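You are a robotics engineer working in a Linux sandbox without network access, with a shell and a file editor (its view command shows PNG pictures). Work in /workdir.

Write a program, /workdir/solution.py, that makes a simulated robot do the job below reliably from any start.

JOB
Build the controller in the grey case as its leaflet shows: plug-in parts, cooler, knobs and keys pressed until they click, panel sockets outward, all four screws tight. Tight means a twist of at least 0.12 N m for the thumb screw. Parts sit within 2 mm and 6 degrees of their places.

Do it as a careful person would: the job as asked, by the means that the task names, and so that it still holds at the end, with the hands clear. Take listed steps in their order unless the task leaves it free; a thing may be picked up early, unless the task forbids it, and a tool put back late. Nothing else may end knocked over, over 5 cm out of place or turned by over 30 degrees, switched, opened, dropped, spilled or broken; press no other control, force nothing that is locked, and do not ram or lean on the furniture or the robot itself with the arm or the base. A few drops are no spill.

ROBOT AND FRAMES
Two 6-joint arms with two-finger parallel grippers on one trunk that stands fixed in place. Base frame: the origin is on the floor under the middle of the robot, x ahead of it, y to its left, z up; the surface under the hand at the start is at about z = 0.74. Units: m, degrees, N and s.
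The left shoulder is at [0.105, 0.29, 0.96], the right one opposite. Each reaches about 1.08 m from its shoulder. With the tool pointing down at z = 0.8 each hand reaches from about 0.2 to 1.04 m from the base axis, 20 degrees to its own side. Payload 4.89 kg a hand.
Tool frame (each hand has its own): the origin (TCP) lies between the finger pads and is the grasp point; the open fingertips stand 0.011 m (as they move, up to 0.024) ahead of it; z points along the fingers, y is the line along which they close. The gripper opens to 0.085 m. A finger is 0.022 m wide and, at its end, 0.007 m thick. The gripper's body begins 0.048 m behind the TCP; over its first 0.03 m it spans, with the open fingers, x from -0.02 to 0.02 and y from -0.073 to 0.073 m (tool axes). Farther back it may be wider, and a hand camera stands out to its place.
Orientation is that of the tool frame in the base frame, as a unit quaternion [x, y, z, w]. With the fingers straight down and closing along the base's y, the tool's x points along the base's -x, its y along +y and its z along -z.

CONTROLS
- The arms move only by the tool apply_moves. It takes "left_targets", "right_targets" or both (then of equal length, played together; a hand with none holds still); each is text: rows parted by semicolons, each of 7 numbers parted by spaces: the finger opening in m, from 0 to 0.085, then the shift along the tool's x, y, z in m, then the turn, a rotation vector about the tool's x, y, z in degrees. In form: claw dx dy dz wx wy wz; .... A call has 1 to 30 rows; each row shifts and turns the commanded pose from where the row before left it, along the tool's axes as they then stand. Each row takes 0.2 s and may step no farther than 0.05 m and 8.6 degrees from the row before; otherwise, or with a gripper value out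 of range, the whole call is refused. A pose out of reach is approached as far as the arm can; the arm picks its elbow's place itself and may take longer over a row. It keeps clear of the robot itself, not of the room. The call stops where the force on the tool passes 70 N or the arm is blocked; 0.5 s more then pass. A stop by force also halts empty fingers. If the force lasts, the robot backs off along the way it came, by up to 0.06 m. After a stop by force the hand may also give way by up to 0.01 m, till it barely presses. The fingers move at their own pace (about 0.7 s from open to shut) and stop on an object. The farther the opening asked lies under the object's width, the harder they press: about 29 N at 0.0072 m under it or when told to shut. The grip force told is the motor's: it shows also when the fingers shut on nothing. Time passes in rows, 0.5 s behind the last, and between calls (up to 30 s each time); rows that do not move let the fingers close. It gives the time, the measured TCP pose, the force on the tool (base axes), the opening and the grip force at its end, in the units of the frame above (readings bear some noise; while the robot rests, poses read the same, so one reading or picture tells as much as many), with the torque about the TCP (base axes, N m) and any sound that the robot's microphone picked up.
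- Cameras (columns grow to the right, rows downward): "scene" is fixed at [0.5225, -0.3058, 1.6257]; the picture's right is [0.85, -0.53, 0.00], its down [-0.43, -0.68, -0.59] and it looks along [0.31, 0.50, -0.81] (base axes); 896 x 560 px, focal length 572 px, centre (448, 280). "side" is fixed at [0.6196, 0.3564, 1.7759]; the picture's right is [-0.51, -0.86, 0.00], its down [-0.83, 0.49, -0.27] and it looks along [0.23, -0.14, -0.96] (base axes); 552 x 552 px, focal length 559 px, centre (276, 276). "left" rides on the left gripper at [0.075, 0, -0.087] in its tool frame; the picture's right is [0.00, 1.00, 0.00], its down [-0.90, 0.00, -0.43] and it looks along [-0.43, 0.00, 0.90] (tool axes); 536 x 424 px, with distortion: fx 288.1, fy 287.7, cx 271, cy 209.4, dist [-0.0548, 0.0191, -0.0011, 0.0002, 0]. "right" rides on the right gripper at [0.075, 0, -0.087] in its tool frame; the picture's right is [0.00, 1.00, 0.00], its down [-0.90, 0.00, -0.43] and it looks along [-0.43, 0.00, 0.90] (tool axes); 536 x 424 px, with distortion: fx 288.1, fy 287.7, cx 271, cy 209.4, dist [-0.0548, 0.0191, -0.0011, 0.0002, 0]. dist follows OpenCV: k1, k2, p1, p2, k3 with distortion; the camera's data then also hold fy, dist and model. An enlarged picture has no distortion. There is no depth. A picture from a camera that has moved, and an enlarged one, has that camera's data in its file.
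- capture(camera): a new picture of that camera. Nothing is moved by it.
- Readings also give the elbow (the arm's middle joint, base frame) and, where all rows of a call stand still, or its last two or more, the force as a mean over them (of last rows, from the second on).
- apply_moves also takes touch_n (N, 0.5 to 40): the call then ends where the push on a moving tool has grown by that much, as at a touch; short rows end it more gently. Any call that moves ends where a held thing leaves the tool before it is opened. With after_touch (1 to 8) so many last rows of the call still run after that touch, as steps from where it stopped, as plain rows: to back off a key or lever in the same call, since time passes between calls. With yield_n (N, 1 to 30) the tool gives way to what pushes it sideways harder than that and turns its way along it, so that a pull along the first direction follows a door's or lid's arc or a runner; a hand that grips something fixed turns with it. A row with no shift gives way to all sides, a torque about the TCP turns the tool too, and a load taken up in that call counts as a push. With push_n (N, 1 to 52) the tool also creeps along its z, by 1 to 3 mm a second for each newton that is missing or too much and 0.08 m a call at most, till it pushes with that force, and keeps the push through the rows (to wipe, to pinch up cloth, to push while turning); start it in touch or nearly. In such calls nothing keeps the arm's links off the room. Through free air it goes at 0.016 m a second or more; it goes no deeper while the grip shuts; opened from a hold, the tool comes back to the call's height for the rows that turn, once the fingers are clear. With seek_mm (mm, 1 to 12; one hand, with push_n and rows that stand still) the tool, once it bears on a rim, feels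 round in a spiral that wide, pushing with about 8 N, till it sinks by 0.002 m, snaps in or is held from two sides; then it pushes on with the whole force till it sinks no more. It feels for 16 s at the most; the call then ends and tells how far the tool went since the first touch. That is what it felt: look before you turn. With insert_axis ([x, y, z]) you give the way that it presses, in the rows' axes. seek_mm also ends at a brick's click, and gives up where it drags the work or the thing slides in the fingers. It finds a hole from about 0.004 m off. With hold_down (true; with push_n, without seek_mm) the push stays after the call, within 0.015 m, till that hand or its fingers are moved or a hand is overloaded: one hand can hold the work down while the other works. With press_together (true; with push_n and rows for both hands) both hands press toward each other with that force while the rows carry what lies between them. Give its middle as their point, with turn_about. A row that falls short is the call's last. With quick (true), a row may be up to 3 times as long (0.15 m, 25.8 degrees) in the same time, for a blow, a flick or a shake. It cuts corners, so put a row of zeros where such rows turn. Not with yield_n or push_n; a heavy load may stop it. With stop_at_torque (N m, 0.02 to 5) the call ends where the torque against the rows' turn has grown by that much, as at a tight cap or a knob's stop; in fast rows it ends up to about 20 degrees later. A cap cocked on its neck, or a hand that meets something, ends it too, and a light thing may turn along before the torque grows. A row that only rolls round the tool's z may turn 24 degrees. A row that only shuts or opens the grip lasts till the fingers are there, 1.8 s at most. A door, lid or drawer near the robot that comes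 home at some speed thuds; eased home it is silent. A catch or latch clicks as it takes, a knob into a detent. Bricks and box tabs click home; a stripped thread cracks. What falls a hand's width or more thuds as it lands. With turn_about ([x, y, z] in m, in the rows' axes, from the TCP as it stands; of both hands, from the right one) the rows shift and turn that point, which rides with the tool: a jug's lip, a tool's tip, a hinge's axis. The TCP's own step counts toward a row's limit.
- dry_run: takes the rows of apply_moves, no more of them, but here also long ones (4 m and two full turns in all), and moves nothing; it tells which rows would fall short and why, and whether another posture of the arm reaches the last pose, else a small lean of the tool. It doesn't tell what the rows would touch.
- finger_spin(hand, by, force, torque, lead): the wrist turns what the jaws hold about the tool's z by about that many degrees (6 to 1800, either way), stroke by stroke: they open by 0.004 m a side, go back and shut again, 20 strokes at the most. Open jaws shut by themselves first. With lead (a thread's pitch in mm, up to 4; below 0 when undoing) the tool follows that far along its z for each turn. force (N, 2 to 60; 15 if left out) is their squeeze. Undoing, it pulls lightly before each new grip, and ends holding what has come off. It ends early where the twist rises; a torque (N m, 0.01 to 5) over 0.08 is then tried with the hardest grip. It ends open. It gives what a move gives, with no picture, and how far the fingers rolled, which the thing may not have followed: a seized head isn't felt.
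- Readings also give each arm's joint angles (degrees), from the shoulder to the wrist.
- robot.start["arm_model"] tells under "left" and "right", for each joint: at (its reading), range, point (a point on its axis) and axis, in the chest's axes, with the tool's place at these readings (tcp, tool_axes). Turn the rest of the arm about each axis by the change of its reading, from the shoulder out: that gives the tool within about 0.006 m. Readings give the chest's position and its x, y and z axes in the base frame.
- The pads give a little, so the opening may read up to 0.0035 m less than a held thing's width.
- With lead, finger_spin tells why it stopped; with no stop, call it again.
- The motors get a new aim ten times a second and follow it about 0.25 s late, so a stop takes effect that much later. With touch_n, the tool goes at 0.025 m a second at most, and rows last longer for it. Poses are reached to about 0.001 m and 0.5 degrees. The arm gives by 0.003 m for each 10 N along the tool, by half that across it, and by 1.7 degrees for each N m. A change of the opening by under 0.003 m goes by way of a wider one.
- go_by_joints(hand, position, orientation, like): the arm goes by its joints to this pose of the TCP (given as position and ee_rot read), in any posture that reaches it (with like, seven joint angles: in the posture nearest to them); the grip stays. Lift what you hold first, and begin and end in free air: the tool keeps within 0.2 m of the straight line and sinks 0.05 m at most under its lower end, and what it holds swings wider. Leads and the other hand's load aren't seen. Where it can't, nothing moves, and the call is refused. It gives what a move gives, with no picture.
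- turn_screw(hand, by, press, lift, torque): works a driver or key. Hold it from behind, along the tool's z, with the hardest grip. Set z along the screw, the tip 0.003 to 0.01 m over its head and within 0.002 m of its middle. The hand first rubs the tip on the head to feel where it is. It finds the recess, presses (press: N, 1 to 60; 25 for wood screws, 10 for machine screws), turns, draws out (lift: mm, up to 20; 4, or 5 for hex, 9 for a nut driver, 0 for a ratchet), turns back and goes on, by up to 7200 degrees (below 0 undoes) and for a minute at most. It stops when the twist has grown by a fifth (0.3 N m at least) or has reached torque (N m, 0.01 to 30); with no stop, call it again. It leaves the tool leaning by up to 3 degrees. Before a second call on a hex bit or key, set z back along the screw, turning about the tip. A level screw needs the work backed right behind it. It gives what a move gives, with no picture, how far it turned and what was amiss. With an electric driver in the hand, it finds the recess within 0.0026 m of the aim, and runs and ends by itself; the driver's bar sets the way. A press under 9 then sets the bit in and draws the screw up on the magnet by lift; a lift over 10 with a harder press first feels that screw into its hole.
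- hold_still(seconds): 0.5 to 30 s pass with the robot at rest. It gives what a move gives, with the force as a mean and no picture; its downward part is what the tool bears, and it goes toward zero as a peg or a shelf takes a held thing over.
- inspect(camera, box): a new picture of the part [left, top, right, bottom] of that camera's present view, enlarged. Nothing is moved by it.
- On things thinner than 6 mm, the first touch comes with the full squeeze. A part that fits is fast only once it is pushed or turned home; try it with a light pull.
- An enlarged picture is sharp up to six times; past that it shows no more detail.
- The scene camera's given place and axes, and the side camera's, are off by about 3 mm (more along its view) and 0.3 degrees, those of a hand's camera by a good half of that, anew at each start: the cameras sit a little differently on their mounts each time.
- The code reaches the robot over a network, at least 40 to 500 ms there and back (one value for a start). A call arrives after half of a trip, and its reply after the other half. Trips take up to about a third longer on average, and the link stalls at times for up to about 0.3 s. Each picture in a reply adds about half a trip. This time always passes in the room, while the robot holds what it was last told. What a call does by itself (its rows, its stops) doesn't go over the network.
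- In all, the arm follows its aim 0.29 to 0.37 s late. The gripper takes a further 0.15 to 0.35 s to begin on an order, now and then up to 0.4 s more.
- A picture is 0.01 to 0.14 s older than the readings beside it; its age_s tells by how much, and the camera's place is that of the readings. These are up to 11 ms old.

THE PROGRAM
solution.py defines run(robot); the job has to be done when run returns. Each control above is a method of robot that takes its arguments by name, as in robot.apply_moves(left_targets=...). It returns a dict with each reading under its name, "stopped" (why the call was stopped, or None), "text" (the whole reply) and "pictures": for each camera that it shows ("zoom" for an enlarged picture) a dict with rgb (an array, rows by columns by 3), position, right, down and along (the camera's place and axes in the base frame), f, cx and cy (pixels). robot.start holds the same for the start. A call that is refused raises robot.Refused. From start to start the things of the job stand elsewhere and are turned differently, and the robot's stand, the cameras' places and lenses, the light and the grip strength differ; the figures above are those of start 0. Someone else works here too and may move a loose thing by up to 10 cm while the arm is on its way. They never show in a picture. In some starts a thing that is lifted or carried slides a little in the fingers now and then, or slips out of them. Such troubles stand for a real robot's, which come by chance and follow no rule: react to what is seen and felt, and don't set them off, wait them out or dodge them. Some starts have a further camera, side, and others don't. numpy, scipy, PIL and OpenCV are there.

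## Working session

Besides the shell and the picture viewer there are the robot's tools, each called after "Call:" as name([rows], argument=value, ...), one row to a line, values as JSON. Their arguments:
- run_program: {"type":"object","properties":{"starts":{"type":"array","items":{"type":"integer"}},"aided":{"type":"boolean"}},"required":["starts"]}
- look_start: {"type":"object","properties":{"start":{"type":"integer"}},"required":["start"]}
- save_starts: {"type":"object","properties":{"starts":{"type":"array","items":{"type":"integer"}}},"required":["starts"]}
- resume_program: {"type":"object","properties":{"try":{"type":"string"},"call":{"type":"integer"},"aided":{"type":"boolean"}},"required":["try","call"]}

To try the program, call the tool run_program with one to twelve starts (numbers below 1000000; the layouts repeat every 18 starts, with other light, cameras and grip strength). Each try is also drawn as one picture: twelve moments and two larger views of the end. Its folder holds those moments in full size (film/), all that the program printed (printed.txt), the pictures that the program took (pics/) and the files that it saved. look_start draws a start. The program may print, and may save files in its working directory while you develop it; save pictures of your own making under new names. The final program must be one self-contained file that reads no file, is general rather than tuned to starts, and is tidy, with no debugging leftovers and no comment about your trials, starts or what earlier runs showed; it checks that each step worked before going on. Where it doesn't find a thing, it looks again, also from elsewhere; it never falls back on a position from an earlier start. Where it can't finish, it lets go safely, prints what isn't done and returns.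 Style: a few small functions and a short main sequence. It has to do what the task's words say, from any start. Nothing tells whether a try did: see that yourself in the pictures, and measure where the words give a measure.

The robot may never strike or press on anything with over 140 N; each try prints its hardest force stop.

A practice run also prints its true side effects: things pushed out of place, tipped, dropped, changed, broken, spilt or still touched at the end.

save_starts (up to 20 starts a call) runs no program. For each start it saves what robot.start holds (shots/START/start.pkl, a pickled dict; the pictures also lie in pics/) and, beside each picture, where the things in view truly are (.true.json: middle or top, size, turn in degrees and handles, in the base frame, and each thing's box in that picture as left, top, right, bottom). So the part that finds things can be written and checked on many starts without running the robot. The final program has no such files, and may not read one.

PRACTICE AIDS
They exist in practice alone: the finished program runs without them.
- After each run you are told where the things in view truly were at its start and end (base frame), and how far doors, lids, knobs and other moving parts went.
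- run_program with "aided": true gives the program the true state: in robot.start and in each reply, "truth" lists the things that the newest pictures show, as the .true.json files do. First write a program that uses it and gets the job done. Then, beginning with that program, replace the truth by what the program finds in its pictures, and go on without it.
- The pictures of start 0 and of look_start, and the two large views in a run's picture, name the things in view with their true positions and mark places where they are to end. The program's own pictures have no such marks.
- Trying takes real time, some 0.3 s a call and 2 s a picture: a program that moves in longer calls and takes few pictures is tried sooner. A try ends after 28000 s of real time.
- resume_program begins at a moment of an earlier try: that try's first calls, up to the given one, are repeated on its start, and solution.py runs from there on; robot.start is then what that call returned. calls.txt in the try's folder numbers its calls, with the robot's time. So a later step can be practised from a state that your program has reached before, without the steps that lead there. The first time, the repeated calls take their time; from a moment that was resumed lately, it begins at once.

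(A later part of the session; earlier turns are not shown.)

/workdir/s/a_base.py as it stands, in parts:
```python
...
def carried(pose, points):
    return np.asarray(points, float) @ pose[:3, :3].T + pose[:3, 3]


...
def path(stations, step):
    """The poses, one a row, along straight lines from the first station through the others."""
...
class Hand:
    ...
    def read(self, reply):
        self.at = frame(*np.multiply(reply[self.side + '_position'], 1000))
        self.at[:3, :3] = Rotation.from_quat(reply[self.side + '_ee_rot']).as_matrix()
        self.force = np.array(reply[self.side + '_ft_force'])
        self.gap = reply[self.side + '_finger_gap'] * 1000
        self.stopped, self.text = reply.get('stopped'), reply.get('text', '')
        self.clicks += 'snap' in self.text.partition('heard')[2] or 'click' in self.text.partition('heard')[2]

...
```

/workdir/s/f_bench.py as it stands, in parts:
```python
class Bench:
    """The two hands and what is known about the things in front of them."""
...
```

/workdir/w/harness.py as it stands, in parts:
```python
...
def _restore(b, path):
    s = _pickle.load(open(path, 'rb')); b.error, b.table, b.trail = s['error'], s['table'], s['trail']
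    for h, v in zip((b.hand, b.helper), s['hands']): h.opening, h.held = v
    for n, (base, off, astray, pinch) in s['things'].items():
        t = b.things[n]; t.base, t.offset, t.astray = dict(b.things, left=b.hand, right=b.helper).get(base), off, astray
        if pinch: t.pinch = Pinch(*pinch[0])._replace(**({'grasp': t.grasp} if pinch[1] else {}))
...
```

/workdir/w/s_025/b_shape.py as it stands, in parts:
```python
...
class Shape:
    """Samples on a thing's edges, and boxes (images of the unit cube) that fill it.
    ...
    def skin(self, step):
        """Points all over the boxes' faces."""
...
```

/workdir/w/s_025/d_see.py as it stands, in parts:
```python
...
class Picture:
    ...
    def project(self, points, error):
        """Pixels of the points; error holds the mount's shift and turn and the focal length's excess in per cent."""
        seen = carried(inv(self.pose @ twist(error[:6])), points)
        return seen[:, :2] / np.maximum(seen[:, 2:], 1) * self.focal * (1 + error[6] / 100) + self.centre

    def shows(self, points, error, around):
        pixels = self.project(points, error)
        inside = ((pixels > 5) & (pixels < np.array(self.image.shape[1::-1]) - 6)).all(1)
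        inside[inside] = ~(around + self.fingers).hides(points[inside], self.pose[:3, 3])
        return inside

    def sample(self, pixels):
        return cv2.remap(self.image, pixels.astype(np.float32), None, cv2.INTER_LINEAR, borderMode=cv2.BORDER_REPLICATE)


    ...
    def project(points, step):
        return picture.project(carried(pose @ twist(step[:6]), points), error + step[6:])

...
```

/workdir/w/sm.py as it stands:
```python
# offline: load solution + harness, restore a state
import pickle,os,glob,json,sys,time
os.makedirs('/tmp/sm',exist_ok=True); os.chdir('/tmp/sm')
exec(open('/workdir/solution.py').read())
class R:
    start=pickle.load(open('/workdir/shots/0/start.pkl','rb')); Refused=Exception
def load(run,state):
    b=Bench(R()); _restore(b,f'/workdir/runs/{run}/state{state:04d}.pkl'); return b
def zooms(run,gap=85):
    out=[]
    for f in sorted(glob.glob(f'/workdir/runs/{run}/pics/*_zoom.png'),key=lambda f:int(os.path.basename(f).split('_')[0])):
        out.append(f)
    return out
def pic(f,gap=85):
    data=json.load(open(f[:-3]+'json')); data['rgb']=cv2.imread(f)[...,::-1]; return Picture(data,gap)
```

```bash
cd /workdir && mkdir -p w/keep/026 && for s in 37 38 39 40; do mkdir -p w/keep/026/$s; cp runs/026_start$s/{log.txt,*.pkl,calls.txt} w/keep/026/$s/ 2>/dev/null; done; for s in 37 38; do echo "#### $s"; W=230 w/ev 026_start$s; done
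```

```text
#### 37
[0 0s] PLAN ['red card', 'cooler', 'blue panel', 'green key']
[17 40s] == slide case
[95 170s] DROP red card 2
[95 170s] TROUBLE practice drop
[113 207s] SIGHT red card (0.88, 587, ([853.21, 290.35, 743.86]), 89) ('input card', (1.0), 90)
[115 221s] plan [853.04 304.04 744.06] 0.01 (27, 62, (-1.0), None)
[125 245s] == hand_over red card
[126 249s] TROUBLE the part has slipped out of the fingers
[145 285s] SIGHT red card None None
[156 317s] SIGHT red card None None
[167 348s] SIGHT red card (0.88, 565, ([670.92, 138.92, 760.55]), 91) ('input card', (1.2), 91)
[169 365s] plan [672.02 152.57 760.41] -0.01 (27, 52, (-1.0), None)
[179 388s] == hand_over red card
[197 430s] SIGHT red card (0.85, 573, ([706.94, 27.31, 961.51]), 1) ('input card', (0.9), 1)
[242 509s] DROP cooler 3
[242 509s] TROUBLE practice drop
[262 548s] SIGHT cooler (0.81, 1236, ([857.52, 268.79, 750.98]), 90) ('processor cooler', (3.1), 90)
[264 565s] plan [846.94 258.45 751. ] 0.0 (22, 59, (-0.87), (([635., 357., 769.]), (1.0), (-0.5)))
[275 607s] == put_down cooler
[283 621s] down 0.0 [0.69 0.81 -1.73]
[301 656s] SIGHT cooler (0.89, 1486, ([630.15, 357.2 , 746.85]), 0) ('processor cooler', (4.3), 0)
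[303 678s] plan [630.19 357.19 761.65] 1.0 (22, 63, (-1.0), (([836., 273., 769.]), (1.0), (-1.0)))
[307 716s] TROUBLE the fingers met something by the cooler
[325 755s] SIGHT cooler (0.88, 1405, ([663.53, 334.5 , 747.04]), 0) ('processor cooler', (4.0), 0)
[327 775s] plan [663.57 334.52 761.84] 1.0 (22, 695, (-1.0), (([814., 469., 775.]), (1.0), (-1.0)))
[356 816s] == slide panel pad
[396 882s] down 0.0 [0.49 0.71 -8.55]
[409 907s] TROUBLE the black panel does not sit right
[427 943s] SIGHT black panel (0.87, 808, ([755.66, 201.81, 767.69]), 1) ('output panel', (1.4), 0)
[429 970s] plan [753.45 201.8 788.73] 1.0 (2, 617, (-1.0), (([926., 160., 785.]), (1.0), (-1.0)))
[455 1005s] down 0.0 [0.63 -0.07 -7.71]
[494 1068s] DROP blue panel 4
[494 1068s] TROUBLE practice drop
[513 1105s] SIGHT blue panel (0.78, 369, ([782.59, 182.45, 745.93]), 86) ('input panel', (2.1), 90)
[515 1139s] plan [803.32 182.8 750.1 ] 0.08 None
[515 1139s] == drag blue panel
[515 1139s] drag [782.59 182.45 774.89] [1.74 -119.99 0. ]
[535 1200s] SIGHT blue panel (0.78, 426, ([783.72, 64.41, 744.83]), 85) ('input panel', (1.1), 90)
[537 1233s] plan [804.44 64.64 749.05] 0.08 (42, 49, (-1.0), None)
[546 1254s] == hand_over blue panel
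[550 1269s] TROUBLE the right hand met something by the blue panel
[555 1280s] == hand_over blue panel
[573 1320s] SIGHT blue panel (0.8, 1250, ([749.12, 72.65, 960.9 ]), 179) ('input panel', (0.9), 180)
[585 1350s] SIGHT blue panel (0.85, 1321, ([752.25, 68.5 , 962.32]), 12) ('input panel', (1.0), 12)
[609 1396s] down 0.0 [0.7 0.22 -8.21]
[675 1512s] DROP green key 3
[675 1512s] TROUBLE practice drop
[693 1549s] SIGHT green key (0.92, 380, ([854.41, -13.69, 747.22]), 91) ('key cap', (0.9), 90)
[696 1560s] plan [858.57 -18.49 747.16] -0.01 (14, 65, (-1.0), (([815., -33., 747.]), (0.0), (-1.0)))
[706 1602s] == put_down green key
[711 1613s] down 0.0 [-0.16 -1.2 -0.39]
[729 1649s] SIGHT green key (0.9, 365, ([819.82, -33.44, 747.06]), 87) ('key cap', (0.5), 86)
[731 1660s] plan [813.48 -33.6 747.42] 0.06 (14, 62, (-0.89), (([647., 184., 809.]), (1.0), (-0.5)))
[741 1696s] == put_down green key
[757 1717s] down 0.8 [-0.22 0.64 -0.51]
[775 1752s] SIGHT green key (0.88, 330, ([646.74, 184.48, 799.48]), 1) ('key cap', (0.8), 0)
[777 1766s] plan [646.8 184.43 805.83] 1.0 (15, 692, (-1.0), (([832., 420., 766.]), (1.0), (-1.0)))
[804 1804s] == slide panel pad
[813 1828s] real 1828
#### 38
[0 0s] PLAN ['red card', 'blue panel', 'screw 1', 'red key']
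[17 39s] == slide case
[91 153s] DROP red card 5
[91 153s] TROUBLE practice drop
[109 187s] SIGHT red card (0.84, 626, ([826.85, 242.95, 743.8 ]), 90) ('input card', (2.1), 90)
[111 201s] plan [838.26 235.36 743.7 ] -0.01 (27, 62, (-1.0), None)
[122 226s] == hand_over red card
[140 264s] SIGHT red card (0.83, 568, ([705.65, 29.05, 956.31]), 0) ('input card', (0.7), 0)
[185 332s] == slide panel pad
[223 391s] down 7.7 [-0.01 -0.19 -0.27]
[238 405s] down 7.6 [1.19 0.21 -0.47]
[240 410s] down 0.0 [-1.61 -0.39 -8.17]
[273 461s] DROP blue panel 5
[273 461s] TROUBLE practice drop
[291 491s] SIGHT blue panel (0.57, 300, ([633.96, 187.43, 760.59]), 58) ('controller case', (48.2), 0)
[302 536s] SIGHT blue panel (0.7, 330, ([906.33, 146.77, 749.12]), 89) ('thumb screw', (97.5), 0)
[304 565s] plan [885.38 146.74 752.04] 0.02 None
[304 565s] == drag blue panel
[304 565s] drag [906.33 146.77 777.63] [-59.81 -104.03 0. ]
[323 614s] SIGHT blue panel None None
[334 662s] SIGHT blue panel (0.95, 180, ([909.42, 146.7 , 749.35]), 90) ('thumb screw', (99.9), 0)
[336 693s] plan [888.43 146.6 751.97] 0.0 None
[336 693s] == drag blue panel
[336 693s] drag [909.42 146.7 777.76] [-59.56 -104.18 0. ]
[355 745s] SIGHT blue panel None None
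[366 792s] SIGHT blue panel (0.92, 183, ([909.46, 146.76, 749.62]), 90) ('thumb screw', (99.8), 0)
[368 819s] plan [930.45 146.85 752.22] 0.0 None
[368 819s] == drag blue panel
[368 819s] drag [909.46 146.76 778.02] [-59.55 -104.18 0. ]
[387 872s] SIGHT blue panel None None
[398 919s] SIGHT blue panel (0.68, 346, ([906.45, 170.09, 750.02]), 85) ('thumb screw', (83.8), 0)
[400 949s] plan [885.73 170.1 754.25] 0.08 None
[400 949s] == drag blue panel
[400 949s] drag [906.45 170.09 778.96] [-60.02 103.91 0. ]
[419 1002s] SIGHT blue panel (0.56, 333, ([852.13, 242.36, 749.9 ]), 88) ('thumb screw', (18.9), 0)
[430 1054s] SIGHT blue panel (0.7, 339, ([906.27, 146.74, 749.21]), 89) ('thumb screw', (97.5), 0)
[432 1087s] plan [885.32 146.7 752.08] 0.02 None
[432 1087s] == drag blue panel
[432 1087s] drag [906.27 146.74 777.7 ] [-59.79 -104.04 0. ]
[451 1136s] SIGHT blue panel None None
[462 1178s] SIGHT blue panel (0.45, 423, ([902.64, 170.04, 752.79]), 95) ('thumb screw', (80.5), 0)
[473 1222s] SIGHT blue panel (0.84, 403, ([741.13, 179.43, 789.66]), 91) ('input panel', (1.3), 90)
[475 1250s] plan [761.9 176.19 791.97] -0.01 (42, 64, (-1.0), None)
[482 1279s] == hand_over blue panel
[500 1315s] SIGHT blue panel (0.78, 1088, ([756.67, 67.09, 956.73]), 179) ('input panel', (1.3), 179)
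[512 1343s] SIGHT blue panel (0.81, 1062, ([752.65, 71.24, 961.8 ]), 12) ('input panel', (1.0), 12)
[539 1388s] down 6.7 [0.42 -0.37 -1.36]
[545 1396s] down 0.0 [-0.48 -0.07 -7.26]
[608 1500s] DROP screw 1 2
[608 1500s] TROUBLE practice drop
[626 1535s] SIGHT screw 1 None None
[637 1562s] SIGHT screw 1 None None
[648 1591s] SIGHT screw 1 None None
[659 1619s] SIGHT screw 1 None None
[670 1646s] SIGHT screw 1 None None
[681 1674s] SIGHT screw 1 None None
[692 1701s] SIGHT screw 1 None None
[703 1729s] SIGHT screw 1 None None
[714 1758s] SIGHT screw 1 None None
[725 1787s] SIGHT screw 1 None None
[736 1813s] SIGHT screw 1 None None
[747 1842s] SIGHT screw 1 None None
[759 1870s] SIGHT screw 1 None None
[770 1897s] SIGHT screw 1 None None
[781 1924s] SIGHT screw 1 None None
[792 1952s] SIGHT screw 1 None None
[803 1981s] SIGHT screw 1 None None
[814 2009s] SIGHT screw 1 (0.51, 234, ([867.81, 367.65, 765.92]), 23) ('backup battery', (9.5), 0)
[816 2020s] plan [871. 370.29 775.57] 0.92 (15, 42, (-1.0), (([744., 282., 807.]), (1.0), (-0.91)))
[824 2056s] TROUBLE the fingers met something by the screw 1
[842 2087s] SIGHT screw 1 (0.59, 207, ([868.85, 368.51, 766.28]), 12) ('backup battery', (8.7), 0)
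[853 2115s] SIGHT screw 1 None None
[864 2141s] SIGHT screw 1 None None
[866 2153s] plan [869.32 370.64 776.55] 0.98 (15, 46, (-0.95), (([744., 282., 807.]), (1.0), (-0.87)))
[877 2194s] == put_down screw 1
[886 2204s] down 15.2 [-0.12 -0.17 14.16]
[890 2208s] down 15.1 [-0.22 -0.87 14.06]
[892 2210s] down 15.3 [-0.02 0.43 14.26]
[902 2219s] down 14.3 [0.08 -0.47 13.26]
[904 2221s] down 14.0 [-0.82 -0.17 12.96]
[909 2226s] down 14.0 [1.28 -0.97 12.96]
[914 2231s] down 14.1 [-0.92 0.63 13.06]
[922 2238s] down 14.1 [-1.32 -0.77 13.06]
[931 2247s] down 14.0 [1.08 0.93 12.96]
[933 2249s] down 13.7 [-0.32 -2.17 12.66]
[940 2255s] down 14.0 [-0.12 1.43 12.96]
[946 2261s] down 13.6 [1.38 -0.47 12.56]
[949 2264s] down 13.9 [-1.62 -0.17 12.86]
[958 2272s] down 13.9 [0.48 0.03 12.86]
[976 2305s] SIGHT screw 1 None None
[987 2334s] SIGHT screw 1 (0.46, 365, ([830.81, 313.59, 748.07]), 95) ('backup battery', (7.7), 90)
[998 2361s] SIGHT screw 1 None None
[1009 2389s] SIGHT screw 1 (0.5, 171, ([866.92, 353.83, 751.97]), 68) ('case fan', (54.4), 0)
[1020 2417s] SIGHT screw 1 (0.42, 229, ([885.04, 415.1 , 770.84]), 64) ('power brick', (13.8), 0)
[1031 2444s] SIGHT screw 1 (0.44, 289, ([831.15, 324.48, 747.36]), 28) ('backup battery', (10.3), 90)
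[1033 2456s] plan [857.55 356.58 755.84] 0.37 None
[1033 2456s] == drag screw 1
[1033 2456s] DEADEND the screw 1 lies where the fingers cannot get it
[1052 2513s] DROP red key 5
[1052 2513s] TROUBLE practice drop
[1070 2547s] SIGHT red key (0.92, 352, ([637.92, 56.49, 747.22]), 89) ('key cap', (1.1), 90)
[1072 2560s] plan [633.09 52.36 747.32] 0.02 (14, 59, (-0.78), (([648., 173., 809.]), (1.0), (-0.64)))
[1082 2594s] == put_down red key
[1087 2604s] down 6.3 [0.3 -0.58 5.22]
[1101 2618s] down 6.1 [0.3 -0.78 5.12]
[1104 2621s] down 5.8 [-0.3 0.72 4.82]
[1119 2635s] down 6.4 [1.3 -0.68 5.32]
[1121 2638s] down 1.9 [-2. 0.32 0.52]
[1139 2670s] SIGHT red key (0.9, 337, ([647.5 , 172.57, 800.58]), 2) ('key cap', (0.8), 0)
[1141 2684s] plan [647.58 172.76 806.93] 1.0 (15, 697, (-1.0), (([814., 387., 766.]), (1.0), (-1.0)))
[1171 2724s] == slide panel pad
[1179 2749s] real 2846
```

```bash
cd /workdir && for s in 39 40; do echo "#### $s"; W=230 w/ev 026_start$s; done
```

```text
#### 39
[0 0s] PLAN ['red card', 'cooler', 'blue panel', 'green key']
[17 40s] == slide case
[50 103s] seek [0.16 0.52 0.18 -0.94 -0.1 0.03] 0
[87 159s] DROP red card 4
[87 159s] TROUBLE practice drop
[105 189s] SIGHT red card None None
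[116 219s] SIGHT red card None None
[127 250s] SIGHT red card (0.86, 607, ([746.25, 220.28, 754.22]), 89) ('input card', (0.8), 90)
[129 264s] plan [747.52 233.92 754.38] 0.01 (27, 60, (-0.86), None)
[137 281s] == hand_over red card
[155 320s] SIGHT red card (0.84, 574, ([705.31, 26.57, 957.84]), 0) ('input card', (1.2), 0)
[206 399s] DROP cooler 5
[206 399s] TROUBLE practice drop
[224 431s] SIGHT cooler (0.91, 1444, ([892.06, 290.16, 747.74]), 0) ('processor cooler', (3.4), 0)
[226 450s] plan [892.04 290.19 762.54] 1.0 (22, 657, (-1.0), (([812., 479., 775.]), (1.0), (-1.0)))
[256 492s] == slide panel pad
[290 548s] down 0.0 [0.37 -0.15 -8.19]
[303 573s] TROUBLE the black panel does not sit right
[321 605s] SIGHT black panel (0.84, 808, ([756.12, 219.4 , 767.92]), 1) ('output panel', (1.1), 0)
[323 634s] plan [753.87 219.41 788.95] 1.0 (2, 615, (-1.0), (([927., 160., 785.]), (1.0), (-1.0)))
[336 654s] down 0.0 [-0.05 -0.07 -8.54]
[369 706s] DROP blue panel 2
[369 706s] TROUBLE practice drop
[387 738s] SIGHT blue panel (0.72, 373, ([781.13, 179.46, 744.55]), 95) ('input panel', (0.8), 90)
[389 768s] plan [802.27 179.12 745.16] -0.09 None
[389 768s] == drag blue panel
[389 768s] drag [793.95 186.86 774.6 ] [-0.32 -20. 0. ]
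[408 817s] SIGHT blue panel (0.92, 362, ([778.51, 160.42, 744.8 ]), 91) ('input panel', (1.1), 90)
[410 850s] plan [799.55 160.1 746.93] -0.02 None
[410 850s] == drag blue panel
[410 850s] DEADEND the blue panel lies where the fingers cannot get it
[455 927s] TROUBLE the green key is not where it was
[473 961s] SIGHT green key None None
[484 990s] SIGHT green key None None
[495 1019s] SIGHT green key (0.87, 331, ([818.76, 486.36, 759.92]), 1) ('key cap', (1.2), 0)
[497 1031s] plan [818.71 486.32 766.27] 1.0 (15, 696, (-1.0), (([832., 431., 766.]), (1.0), (-1.0)))
[511 1053s] DROP green key 5
[511 1053s] TROUBLE practice drop
[529 1086s] SIGHT green key (0.96, 403, ([633.11, 58.23, 747. ]), 180) ('key cap', (1.3), 180)
[531 1097s] plan [633.09 58.28 740.65] -1.0 (14, 61, (-0.97), (([650., 54., 747.]), (0.0), (-0.26)))
[540 1143s] == put_down green key
[558 1166s] down 0.0 [-0.07 -0.46 0.34]
[576 1198s] SIGHT green key (0.94, 352, ([643.34, 53.06, 747.42]), 90) ('key cap', (1.2), 90)
[578 1208s] plan [649.69 53.16 747.41] -0.0 (14, 64, (-0.98), (([647., 202., 810.]), (1.0), (-0.17)))
[585 1240s] == put_down green key
[594 1252s] down 0.0 [0.52 0.82 -0.27]
[612 1284s] SIGHT green key (0.91, 329, ([647.1 , 202.66, 800.08]), 1) ('key cap', (1.1), 0)
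[614 1302s] plan [647.15 202.6 806.43] 1.0 (15, 688, (-1.0), (([832., 431., 766.]), (1.0), (-1.0)))
[635 1330s] == slide panel pad
[643 1353s] real 1508
#### 40
[0 0s] PLAN ['red card', 'cooler', 'blue panel', 'green key']
[19 39s] == slide case
[106 175s] DROP red card 4
[106 175s] TROUBLE practice drop
[124 211s] SIGHT red card (0.87, 626, ([845.02, 280.21, 744.16]), 92) ('input card', (1.0), 90)
[126 225s] plan [854.39 270.23 743.73] -0.03 (27, 62, (-1.0), None)
[138 251s] == hand_over red card
[156 289s] SIGHT red card (0.78, 573, ([708.81, 24.94, 953.73]), 1) ('input card', (0.3), 1)
[207 374s] DROP cooler 2
[207 374s] TROUBLE practice drop
[226 410s] SIGHT cooler (0.91, 1421, ([833.91, 314.76, 747.23]), 0) ('processor cooler', (3.8), 0)
[228 429s] plan [833.96 314.65 762.03] 1.0 (22, 689, (-1.0), (([840., 506., 775.]), (1.0), (-1.0)))
[268 481s] == slide panel pad
[311 549s] down 8.2 [-1.06 -0.43 0.12]
[318 557s] down 5.9 [1.44 0.47 -2.18]
[325 565s] down 7.9 [-0.66 -0.23 -0.08]
[328 570s] down 0.0 [0.14 -0.63 -7.58]
[359 623s] DROP blue panel 4
[359 623s] TROUBLE practice drop
[377 658s] SIGHT blue panel (0.94, 324, ([777.59, 171.28, 743.86]), 91) ('input panel', (0.5), 90)
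[379 692s] plan [798.64 171.54 745.91] -0.02 None
[379 692s] == drag blue panel
[379 692s] drag [790.4 178.68 773.43] [-1.52 119.99 0. ]
[399 748s] SIGHT blue panel (0.89, 376, ([772.67, 289.14, 744.48]), 106) ('input panel', (0.6), 75)
[401 779s] plan [793.54 289.39 741.06] -0.28 None
[401 779s] == drag blue panel
[401 779s] drag [772.67 289.14 774.65] [9.78 17.44 0. ]
[420 831s] SIGHT blue panel (0.87, 392, ([782.41, 302.93, 743.36]), 90) ('input panel', (0.9), 90)
[422 861s] plan [761.4 303.02 745.74] -0.01 (42, 57, (-1.0), None)
[431 882s] == hand_over blue panel
[449 923s] SIGHT blue panel (0.8, 1258, ([749.79, 73.7 , 956.19]), 0) ('input panel', (1.4), 0)
[484 976s] down 4.0 [0.14 0.64 -4.07]
[499 992s] down 6.9 [0.74 0.14 -1.07]
[514 1008s] down 7.1 [-0.76 0.74 -0.97]
[518 1014s] down 1.5 [1.14 0.54 -6.77]
[584 1126s] DROP green key 2
[584 1126s] TROUBLE practice drop
[602 1163s] SIGHT green key None None
[613 1192s] SIGHT green key None None
[624 1222s] SIGHT green key (0.92, 339, ([897.05, 12.11, 747.18]), 89) ('key cap', (1.0), 90)
[626 1234s] plan [891.75 15.61 747.31] 0.02 (14, 62, (-0.88), (([645., 176., 809.]), (1.0), (-0.5)))
[636 1272s] == put_down green key
[651 1291s] down 1.2 [0.29 -0.86 -0.19]
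[669 1324s] SIGHT green key (0.9, 330, ([645.17, 174.94, 799.44]), 2) ('key cap', (0.9), 0)
[671 1339s] plan [645.26 174.76 805.79] 1.0 (15, 691, (-1.0), (([827., 456., 766.]), (1.0), (-1.0)))
[702 1380s] == slide panel pad
[711 1403s] real 1454
```

```bash
cd /workdir && W=200 w/lg 026_start37 396 410; echo; grep -h "grooves\|\] top" runs/026_start*/log.txt; echo; W=220 w/lg 026_start37 303 309
```

```text
[396 882s] . 13 {'touch_n': 1.8} [753.8 201.3 832. ] f [-1. 0.1 -0.7] g 2.5/24
[396 882s] e [0.7 0.49 0.56 0.08 -0.05 0.1 ] 13
[396 882s] down 0.0 [0.49 0.71 -8.55]
[396 882s] over [0.88 0.49 -34.44 0.08 -0.05 0.1 ]
[397 884s] . 10 {'push_n': 10} [753.9 201.1 797.7] f [-5.3 0.2 13.6] g 2.5/24
[398 887s] . 10 {'push_n': 10} [753.9 201.1 797.7] f [-4.8 1.5 8.4] g 2.5/25
[399 890s] . 8 {'push_n': 1} [753.9 201.2 797.7] f [-1.7 -1.1 1.6] g 2.5/24
[399 890s] light [0.6 0.59 -0.14 0.08 -0.05 0.18] 0
[400 891s] . 1 [753.9 201.5 796.5] f [-0.1 -0.6 0. ] g 10.8/0
[400 891s] e [0.29 0. 1.2 -0. -0. 0. ] 1
[401 892s] . 2 [753.2 200.6 822.8] f [-0.1 -0.2 -0.1] g 10.8/0
[401 892s] e [-0.58 0.67 0.5 0.08 0.24 -0.31] 2
[402 894s] . 1 [753.2 200.7 822.8] f [-1.7 -0.6 0.3] g 0.0/24
[402 894s] e [-0.48 0.67 0.5 0.08 0.24 -0.31] 1
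[403 897s] . 10 {'push_n': 8} [753.2 200.7 810.9] f [-2.7 1. 8.5] g 0.0/20
[404 899s] . 10 {'push_n': 8} [753.2 200.7 810.9] f [-2. 0.6 8.2] g 0.0/20
[405 902s] . 8 {'push_n': 1} [753.2 200.7 811.2] f [0. 0. 0.2] g 0.0/20
[405 902s] top [-0.48 0.67 0.1 -0.08 0.08 -0.31]
[406 903s] . 3 [752.2 199.4 861.6] f [0.4 0.6 -0.2] g 0.0/24
[406 903s] e [-1.29 -1.01 -0.4 0. 0. 0. ] 3
[407 907s] . 15 [687.1 201.6 933.4] f [0.4 -0.9 1.1] g 0.0/24
[407 907s] e [0.66 0.62 1. 0.23 0.11 0.29] 15
[408 907s] fit sees [-0.54 0.37 0. 0. 0. -0.01] 1.00 
[409 907s] fit sees [-0.18 1.07 0. 0. 0. 0.13] 0.48 
[409 907s] grooves None
[409 907s] TROUBLE the black panel does not sit right
[410 909s] . 2 [687.1 201.6 933.3] f [-0.1 0. 0.8] g 0.0/24 R [399.9 -499.8 1051.6] [0.3 0.6 0.2]

[62 121s] top [ 0.37 -0.4  -0.4   0.    0.    0.16]
[405 902s] top [-0.48  0.67  0.1  -0.08  0.08 -0.31]
[409 907s] grooves None
[464 1026s] top [-0.95 -0.24 -0.3  -0.32 -0.16 -0.11]
[468 1031s] grooves [-26.4    0.85   0.     0.     0.    -0.05]
[618 1416s] top [-0.75  0.19 -0.    0.    0.    0.29]
[622 1421s] grooves [0.59 0.08 0.   0.   0.   0.04]
[656 1480s] top [ 0.43  1.06  0.5   0.24 -0.08  0.11]
[58 112s] top [-0.79 -0.09 -0.48  0.    0.    0.25]
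[249 428s] top [-0.52  0.18  0.22  0.    0.   -0.35]
[253 434s] grooves [ 0.    0.77  0.    0.    0.   -0.06]
[555 1416s] top [ 0.18  1.33  0.22 -0.    0.16 -0.14]
[559 1421s] grooves [ 0.4   0.04  0.    0.    0.   -0.07]
[588 1472s] top [-0.25 -0.35  0.72  0.32  0.   -0.19]
[56 115s] top [-0.27 -0.59  0.08 -0.   -0.11  0.27]
[299 568s] top [-0.47 -0.64  0.68  0.    0.16  0.1 ]
[303 573s] grooves None
[345 674s] top [ 0.2  -0.25  0.58 -0.16 -0.32  0.12]
[349 679s] grooves [-18.02   0.6    0.     0.     0.     0.04]
[445 912s] top [ 0.85  0.36  1.28  0.16 -0.49 -0.08]
[64 119s] top [ 0.46 -1.02 -0.36 -0.11 -0.    0.09]
[337 591s] top [-1.33 -1.36 -0.06  0.24 -0.08  0.05]
[341 596s] grooves [-27.05   0.85   0.     0.     0.    -0.05]
[527 1034s] top [ 0.11 -0.63  0.14  0.16 -0.32 -0.18]
[531 1039s] grooves [-0.41 -0.06  0.    0.    0.   -0.01]
[564 1096s] top [-0.6   2.25  0.54  0.08 -0.08  0.04]

[303 678s] fit sees [-0.19 -0.24 0. 0. 0. 0. ] 0.85 
[303 678s] plan [630.19 357.19 761.65] 1.0 (22, 63, np.float64(-1.0), (array([836., 273., 769.]), np.float64(1.0), np.float64(-1.0)))
[304 712s] . 12 [631.2 357. 820.5] f [-0.4 0.8 -0.3] g 30.8/0
[304 712s] e [-0.25 -0.91 0.51 0.06 -0.1 0.06] 12
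[305 713s] . 1 [630.5 357.8 789.3] f [-0.4 -0.2 -0.5] g 30.8/0
[305 713s] e [-0.67 0.07 1.71 0.06 -0.1 0.06] 1
[306 714s] . 1 [630.5 357.8 789.4] f [-0.5 -0.8 0.7] g 30.8/0
[306 714s] e [-0.67 0.07 1.31 0.16 -0.04 0.06] 1
[307 716s] . 10 {'touch_n': 4} [630.6 356.1 779.5] f [0.3 1. 1.2] g 30.8/0 stopped in row 6 (left hand): TOUCH
[307 716s] TROUBLE the fingers met something by the cooler
[308 717s] . 2 [630.6 356.1 779.4] f [-0.4 -0.4 0.2] g 30.8/0 R [400.4 -500.7 1049.5] [-0.5 0.4 -0.7]
[309 719s] . 5 [630.4 356.7 873.3] f [0.3 0.2 -0.8] g 30.8/0
[309 719s] e [-0.45 0.44 1.4 0. 0. 0. ] 5
[309 719s] == pick_up cooler
```

```bash
cd /workdir && ls runs/026_start37 | grep -E "04(0|1)"; W=220 w/lg 026_start37 120 127;  W=260 w/lg 026_start37 546 560
```

```text
fit0408_sees.jpg
fit0409_sees.jpg
fit0417_find.jpg
state0411.pkl
[120 238s] . 1 [854.5 289.8 788. ] f [-0.6 0.1 0.2] g 36.4/0
[120 238s] e [-1.31 0.1 1.01 0.15 0.03 0.12] 1
[121 239s] . 1 [852.8 289.5 787.1] f [0.4 -0.5 -0.7] g 36.4/0
[121 239s] e [0.39 -0.18 0.51 0.15 0.03 0.12] 1
[122 242s] . 9 {'touch_n': 4} [853.9 288.8 765.1] f [0.3 0. -0.2] g 36.4/0
[122 242s] e [-0.69 -1.22 -0.8 0.15 0.03 0.12] 9
[123 243s] . 1 [854. 288.8 765.4] f [0.3 0.2 0.5] g 28.0/30
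[123 243s] e [-0.79 -1.22 -1.1 -0.19 -0.32 0.12] 1
[123 243s] grasp [-0.79 -1.24 0.4 -0.19 -0.32 0.12] 28.0
[124 243s] fit in_hand [-0.92 -0.46 0. -0. 0. -0. ] 0.78 
[125 245s] . 4 [852.9 289.8 780.5] f [0.3 0.5 -0.2] g 28.0/30
[125 245s] e [0.3 -0.2 -1.19 -0.19 -0.32 0.12] 4
[125 245s] == hand_over red card
[126 249s] . 22 [766.8 133.1 937. ] f [0.7 1.6 -2.4] g 0.1/22 heard: thud stopped in row 15 (left hand): the held thing left the tool; the commanded pose is now the measured one
[126 249s] TROUBLE the part has slipped out of the fingers
[127 250s] . 2 [766. 132.4 938.8] f [1. -0.3 0. ] g 0.1/22 R [400. -499.9 1050.4] [0. 0.2 0.7]
[546 1254s] . 3 [783.6 33.4 780.4] f [1. 0.8 -0.9] g 41.7/30
[546 1254s] e [1.1 1.32 1.33 0.27 -0. 0.26] 3
[546 1254s] == hand_over blue panel
[547 1259s] . 22 [775.2 96.5 977. ] f [-0.8 0.6 -1.3] g 41.7/30
[547 1259s] e [-2.45 0.7 1.11 -0.04 0.11 0.23] 22
[548 1263s] . 13 [775.3 96.7 977.1] f [-0.9 -0.3 -0.6] g 41.7/30 R [573.5 -105.3 961. ] [-0.3 -0.3 -0.2]
[549 1267s] . 16 [775.2 96.5 977. ] f [-0.5 -0.2 -0.2] g 41.7/30 R [649.3 -27.8 960.8] [0.4 0.4 0.3]
[550 1269s] . 10 {'touch_n': 4} [776.3 97.1 977.3] f [0. 0.2 -0.7] g 41.7/30 R [669. -6.7 961.2] [-0.5 0.2 1.2] stopped in row 8 (right hand): TOUCH
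[550 1269s] TROUBLE the right hand met something by the blue panel
[551 1270s] . 1 [776.1 97. 977.4] f [-0.3 0.9 0.1] g 41.7/30 R [669. -6.8 961.1] [-0.4 -0.6 0.3]
[552 1272s] . 3 [776.1 96.9 977.5] f [-0.3 0.7 -0.7] g 41.7/30 R [607.7 -71.4 960.8] [-0.3 0.6 0.1]
[553 1276s] . 15 [776.1 97.1 977.4] f [-0.2 -0.1 -0.4] g 41.7/30 R [573.6 -106.8 959.4] [-0.7 0.7 0.7]
[554 1279s] . 13 [776.2 97. 977.4] f [0. 0.8 0.4] g 41.7/29 R [398.4 -495.9 1049.6] [0.6 0.1 -0.5]
[555 1280s] . 1 [776. 97.3 996.4] f [0. 0.3 0.1] g 41.7/30
[555 1280s] e [-1.13 0. 0.6 -0.11 -0.04 -0. ] 1
[555 1280s] == hand_over blue panel
[556 1282s] . 2 [775.7 94.8 977.3] f [-0.2 -0.2 -0.8] g 41.7/29
[556 1282s] e [-1.6 -0.85 0.81 0. 0. 0.23] 2
[557 1285s] . 13 [775.9 94.9 977.2] f [-0.5 0.3 -0.1] g 41.7/29 R [575.2 -105. 960.4] [0. 0. -0.1]
[558 1289s] . 16 [775.8 94.7 977. ] f [0.1 -0.3 -0.3] g 41.7/30 R [651.7 -27.9 959.8] [0.6 0. -0.4]
[559 1292s] . 10 {'touch_n': 4} [775.8 94.7 976.9] f [-0.1 0.8 -0.4] g 41.7/30 R [681.9 0.9 959.7] [1. -0.8 -0.1]
[560 1293s] . 1 [775.6 94.7 978.4] f [-0.3 1.1 2. ] g 41.7/30 R [681.8 0.6 959.3] [1. 0.6 0.4]
```

View /workdir/runs/026_start37/fit0409_sees.jpg

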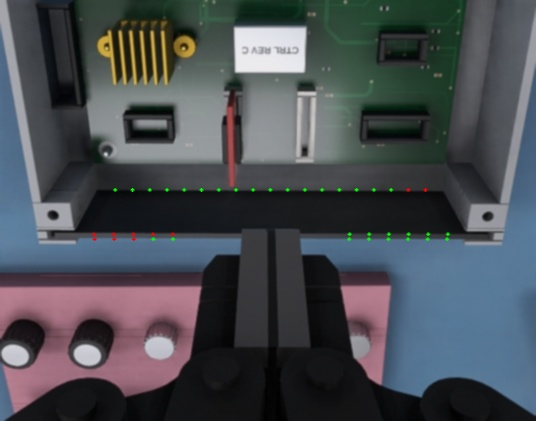

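```bash
cd /workdir && python3 -c "
import cv2,numpy as np
a=cv2.imread('runs/026_start37/loc0301.jpg'); b=cv2.imread('runs/026_start37/loc0325.jpg'); c=cv2.imread('runs/026_start38/loc0302.jpg'); d=cv2.imread('runs/026_start39/loc0408.jpg')
print(a.shape)
im=np.vstack([cv2.resize(x,(1900,int(1900*x.shape[0]/x.shape[1]))) for x in (a,b,c,d)]); cv2.imwrite('w/a.png',im)"; W=220 w/lg 026_start37 309 326
```

```text
(421, 2680, 3)
[309 719s] . 5 [630.4 356.7 873.3] f [0.3 0.2 -0.8] g 30.8/0
[309 719s] e [-0.45 0.44 1.4 0. 0. 0. ] 5
[309 719s] == pick_up cooler
[310 725s] . 23 [789.7 425.2 1131.4] f [0.4 -0.3 0.5] g 85.1/0
[310 725s] e [0.2 -0.3 -1.7 0.16 -0.16 0.32] 23
[311 726s] . 2 [789.8 425.2 1131.4] f [0.6 0.4 1. ] g 85.1/0
[311 726s] e [0.2 -0.2 -1.7 0.16 -0.16 0.16] 2
[313 730s] . 11 [788.2 124.2 1129.3] f [-0.4 0.1 0.5] g 85.1/0
[313 730s] e [-0.8 -1.8 0.4 0.24 -0.08 0.16] 11
[314 731s] . 2 [788.1 124.2 1129.3] f [-0.5 -0.5 -0.6] g 85.1/0
[314 731s] e [-0.8 -1.9 0.4 0.24 -0.08 0.16] 2
[315 731s] fit find [0.2 0.38 0. 0. 0. -0.09] 0.79 
[315 731s] fit find [11.67 -15.28 0. 0. 0. -13.66] 0.34 
[315 731s] fit find [0.37 -13.12 0. 0. 0. -5.73] 0.23 
[315 731s] fit find [14.42 -15.52 0. 0. 0. -7.9 ] 0.12 
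[315 731s] fit find [0.18 0.03 0. 0. 0. -0.01] 0.77 
[315 731s] fit find [0.08 2.6 0. 0. 0. -0.13] 0.77 
[315 731s] fit find [0. 0.15 0. 0. 0. -0.06] 0.78 
[315 731s] fit find [3.13 0.27 0. 0. 0. -0.64] 0.78 
[316 740s] . 13 [634.1 343.7 879.6] f [-0.1 0. -0.1] g 85.1/0
[316 740s] e [2.71 1. 3.4 0.17 0.09 0.3 ] 13
[318 743s] . 8 [629.2 413.8 872.6] f [-0.5 0.3 -0.4] g 85.1/0
[318 743s] e [1.27 1.25 -1.72 0.38 0.15 -0.1 ] 8
[320 747s] . 16 [570.2 344.7 869.9] f [0.9 0. 0.6] g 85.1/0
[320 747s] e [-0.5 0.48 -1.69 -0.09 -0.15 0.19] 16
[322 752s] . 16 [651.2 306.3 871.2] f [0. 0.7 0.2] g 85.1/0
[322 752s] e [0.07 -0.23 -0.04 -0.07 -0.27 -0. ] 16
[324 755s] . 11 [651.6 352.6 881.5] f [-0.1 -0.7 0.9] g 85.1/0
[324 755s] e [0.26 -0.26 -0.21 0.17 -0.37 0.33] 11
[325 755s] SIGHT cooler (0.88, 1405, array([663.53, 334.5 , 747.04]), 0) ('processor cooler', np.float64(4.0), 0)
[326 775s] . 25 [652.6 175.6 892.8] f [0.5 -0.1 -0.5] g 85.1/0
[326 775s] e [-0.18 0.36 0.55 -0.11 0.11 0.24] 25
```

View /workdir/w/a.png

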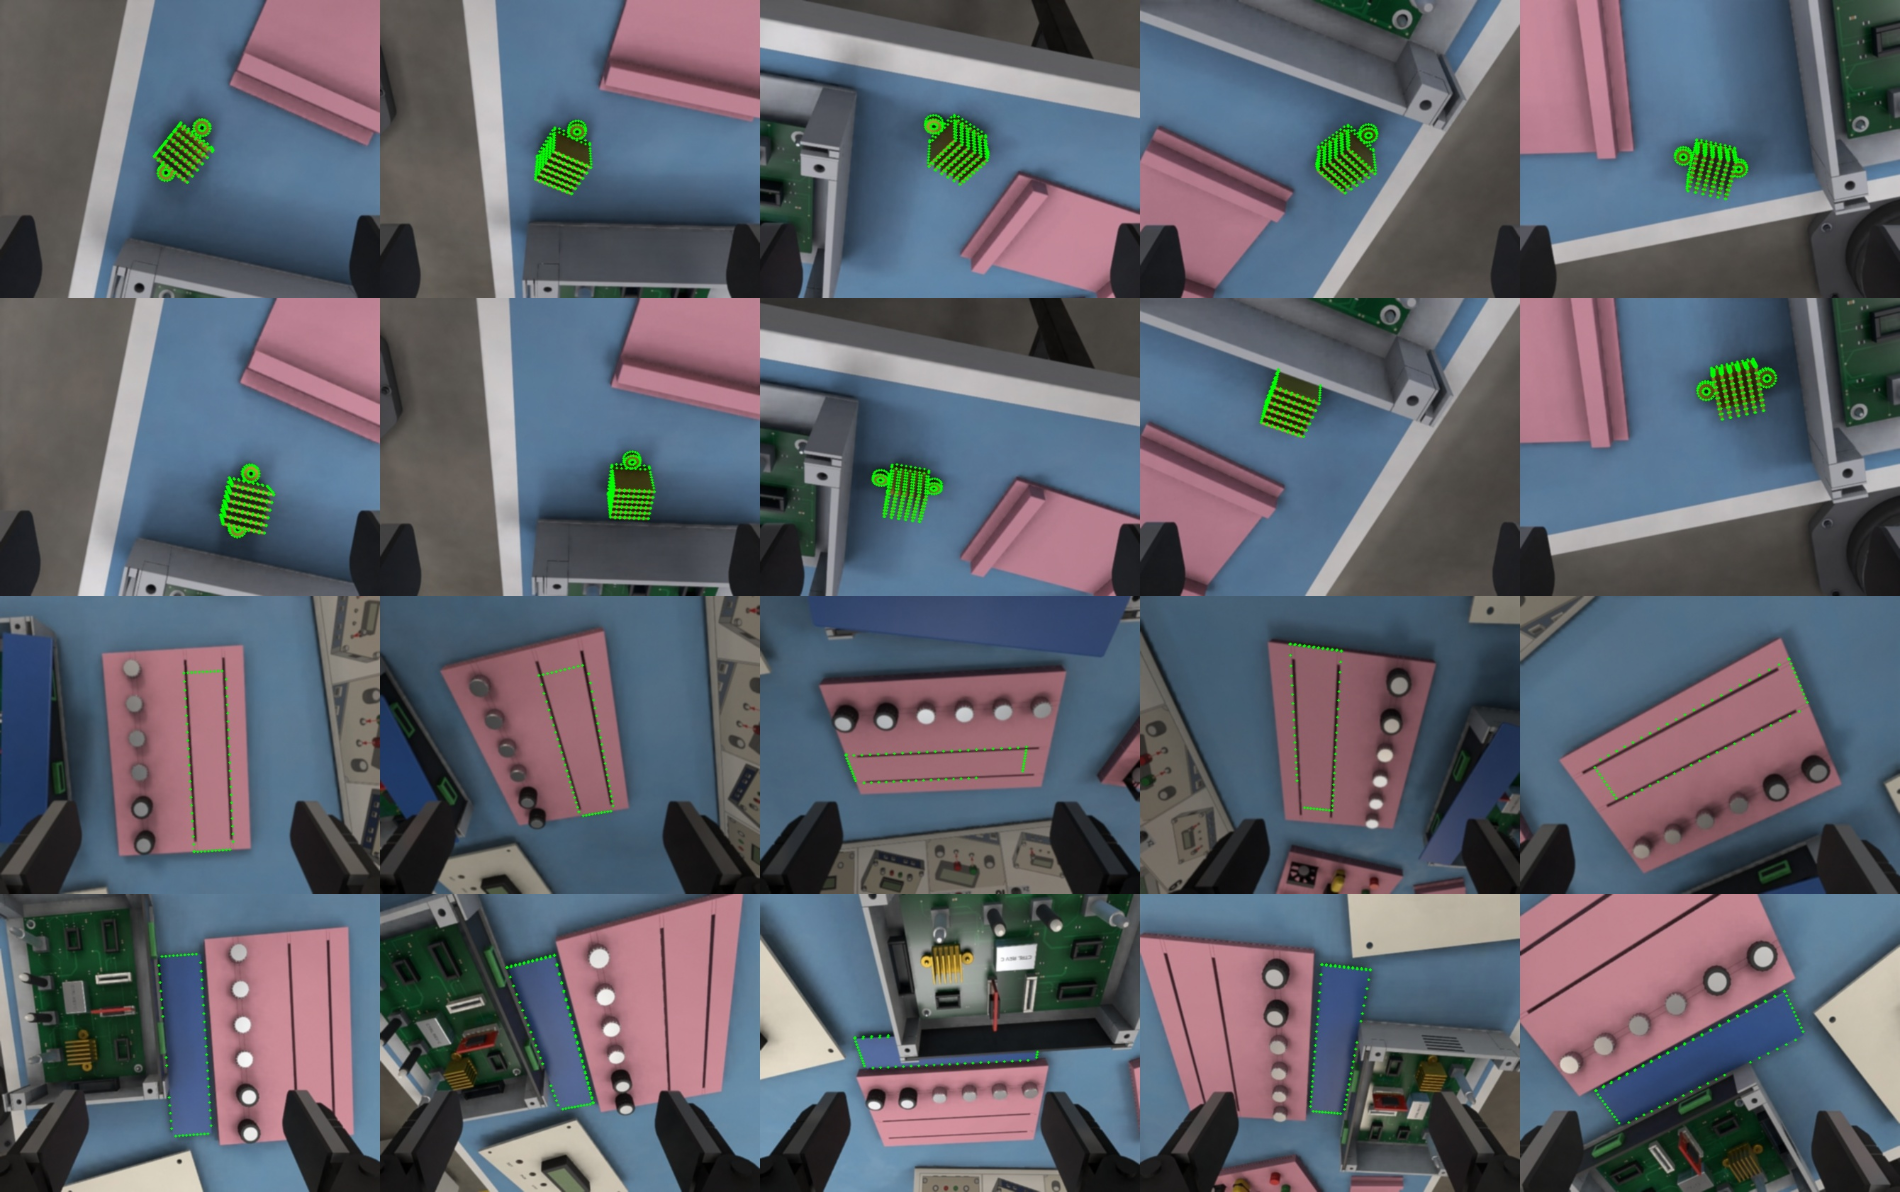

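```bash
cd /workdir && cat w/ev_ds.py; cat w/ds.py | head -60; ls w/loc | head; ls runs | tr '\n' ' '; df -h /workdir | tail -1
```

```text
# events: every SIGHT of a run with its pictures, state and the logged truth
import re
def events(d):
    calls=[l for l in open(d+'/calls.txt') if re.match(r'\s*\d+',l)]
    ins=[int(re.match(r'\s*(\d+)',l).group(1)) for l in calls if 'inspect' in l]
    Z=sorted(glob.glob(d+'/pics/*_zoom.png'),key=lambda f:int(os.path.basename(f).split('_')[0]))
    assert len(Z)==len(ins),(len(Z),len(ins))
    states=sorted(glob.glob(d+'/state*.pkl')); out=[]
    for l in open(d+'/log.txt'):
        m=re.match(r'\[(\d+) \d+s\] SIGHT (.*?) (None|\()(.*)',l)
        if not m: continue
        n=int(m.group(1)); k=[i for i,c in enumerate(ins) if c<=n][-5:]
        st=[s for s in states if int(s[-8:-4])<n][-1]
        out.append(dict(d=d,n=n,part=m.group(2),pics=[Z[i] for i in k],state=st,line=re.sub(r'np.float64|array| +(?= )','',l.strip())))
    return out
def aim(P):
    A=sum(np.eye(3)-np.outer(p.pose[:3,2],p.pose[:3,2]) for p in P); b=sum((np.eye(3)-np.outer(p.pose[:3,2],p.pose[:3,2]))@p.pose[:3,3] for p in P)
    return np.linalg.solve(A,b)
def setup(e):
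    b=Bench(R()); _restore(b,e['state']); P=[pic(f) for f in e['pics']]; part=b.things[e['part']]
    return b,P,part,aim(P)[:2]
from off import *
import pickle,re
def scenes(pattern):
    """One record for each practice drop."""
    for d in sorted(glob.glob(pattern)):
        files=sorted(glob.glob(d+'/pics/*_zoom.json'),key=lambda f:int(os.path.basename(f).split('_')[0]))
        cams=dict(zip([int(l.split()[0]) for l in open(d+'/calls.txt') if 'inspect' in l],files))
        R={}
        for l in open(d+'/log.txt'):
            m=re.match(r'\[(\d+) \d+s\] DATA (\w+) (.*) \| (.*)',l)
            if not m: continue
            n=int(m[1])
            if m[2]=='over':
                when,name=m[3].split(' ',1); R.setdefault(name,dict(name=name,dir=d,id=d[-2:]+' '+name,before=[],after=[],close=[]))[when].append(cams[n])
            if m[2]=='truth': R[m[3]].update(truth=json.loads(m[4]),state=pickle.load(open(f'{d}/drop{n:04d}.pkl','rb')))
            if m[2]=='close': R[m[3]]['close'].append(cams[n])
        yield from (r for r in R.values() if r['close'])
def load(f,gap=85):
    data=json.load(open(f)); data['rgb']=cv2.imread(f[:-4]+'png')[...,::-1]; p=Picture(data,gap); p.raw=data['rgb'][...,::-1].copy(); return p
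36 battery.pkl
36 black panel.pkl
36 blue card.pkl
36 blue panel.pkl
36 fan.pkl
36 power brick.pkl
36 red card.pkl
37 black panel.pkl
37 blue panel.pkl
37 cooler.pkl
002_start7 003_start7 004_start3 005_start0 006_start6 007_start16 008_start3 009_start3 010_start12 010_start14 010_start6 010_start9 011_start14 011_start6 012_start14 012_start6 013_start1 013_start10 013_start12 013_start17 013_start4 013_start6 014_start6 015_start6 016_start6 017_start4 017_start6 018_start19 018_start20 018_start4 018_start6 019_start19 019_start21 019_start23 019_start25 019_start26 019_start27 019_start28 019_start29 019_start30 019_start31 019_start33 019_start35 020_start36 020_start37 020_start38 020_start39 020_start41 020_start44 020_start47 020_start51 021_start36 021_start37 021_start38 021_start39 021_start40 021_start41 021_start42 021_start44 021_start47 021_start51 022_start35 022_start36 022_start37 023_start35 023_start36 024_start35 024_start36 025_start37 025_start38 025_start39 026_start37 026_start38 026_start39 026_start40 /dev/vda        252G  7.9G   74G  10% /
```

```bash
cd /workdir && ls runs/026_start37/pics | head -30; ls runs/026_start37 | grep fit00 | head -40 | tr '\n' ' '
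```

```text
000_left.json
000_left.png
000_right.json
000_right.png
000_scene.json
000_scene.png
000_side.json
000_side.png
004_zoom.json
004_zoom.png
006_zoom.json
006_zoom.png
009_zoom.json
009_zoom.png
012_zoom.json
012_zoom.png
014_zoom.json
014_zoom.png
017_zoom.json
017_zoom.png
019_zoom.json
019_zoom.png
022_zoom.json
022_zoom.png
039_zoom.json
039_zoom.png
042_zoom.json
042_zoom.png
045_zoom.json
045_zoom.png
fit0007_find.jpg fit0015_calibrate.jpg fit0017_sees.jpg fit0034_sees.jpg fit0043_in_hand.jpg fit0046_sees.jpg fit0047_in_hand.jpg fit0065_sees.jpg fit0066_sees.jpg fit0083_sees.jpg fit0084_sees.jpg fit0092_in_hand.jpg 
```

```bash
cd /workdir && cat > /tmp/c.py <<'E'
exec(open('/workdir/w/sm.py').read())
import re
res={}
for d in sorted(glob.glob('/workdir/runs/02[56]_start*')):
    calls=[l for l in open(d+'/calls.txt') if re.match(r'\s*\d+',l)]
    ins=[int(re.match(r'\s*(\d+)',l).group(1)) for l in calls if 'inspect' in l]
    Z=sorted(glob.glob(d+'/pics/*_zoom.png'),key=lambda f:int(os.path.basename(f).split('_')[0]))
    st=sorted(glob.glob(d+'/state*.pkl'))[2]
    b=Bench(R()); _restore(b,st); n=int(st[-8:-4])
    k=[i for i,c in enumerate(ins) if c<=n][-2:]
    P=[pic(Z[i]) for i in k]
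    for t in b.things.values():
        pts=carried(t.pose,t.shape.skin(3)); 
        seen=[p.sample(p.project(pts,b.error)[None])[0] for p in P if p.shows(pts,b.error,Shape()).mean()>0.95]
        if not seen: continue
        s=np.concatenate(seen); res.setdefault(t.name,[]).append(np.r_[np.median(s,0),np.median(s[:,0]-1.15*s[:,1])])
for k,v in res.items(): v=np.array(v); print(f'{k:14}',v[:,:3].mean(0).round(),v[:,3].round())
E
python3 /tmp/c.py
```

```text
case           [100. 103. 106.] [-20. -15. -18. -19. -15. -19. -17.]
parts pad      [148. 101. 109.] [32. 33. 37. 32. 33. 39. 30.]
panel pad      [135.  98. 111.] [24. 22. 25. 25. 22. 24. 25.]
board stand    [23. 54. 33.] [-35. -31. -37. -35. -31. -39. -30.]
board          [37. 61. 43.] [-28. -22. -27. -27. -22. -28. -25.]
battery        [162. 131.  59.] [ 9. 13. 12.  9. 12. 13. 14.]
power brick    [98. 75. 80.] [ 0. -1. -2. -1. -1. -3.  8.]
relay          [164.  94.  70.] [49. 47. 48. 52. 47. 49. 39.]
red card       [112.  65.  69.] [30. 29. 33. 41. 39. 47. 32.]
blue card      [127.  97. 111.] [27. 25. 31. -6. -3.  9. -6.]
fan            [59. 53. 55.] [4. 5. 6. 5. 5. 6. 8.]
cooler         [124.  92.  48.] [17. 15. 18. 17. 15. 20. 16.]
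black panel    [53. 36. 41.] [13. 12. 12. 13. 12. 11. 12.]
blue panel     [90. 73. 84.] [-1.  3.  8.  3.  3.  5.  1.]
cover stand    [191. 185. 172.] [-24. -17. -23. -24. -17. -22. -21.]
cover          [191. 186. 173.] [-25. -18. -23. -25. -18. -22. -22.]
screw 1        [151. 123. 128.] [-9.  2.  6. -7.  1.  2.  3.]
screw 2        [150. 128. 134.] [ -6. -13.   8.  -4. -12.   6.   8.]
screw 3        [142. 118. 124.] [-2. -6. 12.  1. -7. 10.  9.]
screw 4        [149. 130. 134.] [-11.  -2.  -0. -10.  -2.  -1.   7.]
left knob      [117.  93.  99.] [-4. -1. -1. -4. -1.  0.  3.]
right knob     [106.  94.  99.] [-7. -8. -3. -6. -8. -2.  2.]
red key        [166.  75.  75.] [76. 81. 87. 75. 80. 91. 66.]
green key      [ 85. 127.  86.] [-59. -53. -66. -60. -50. -66. -50.]
```

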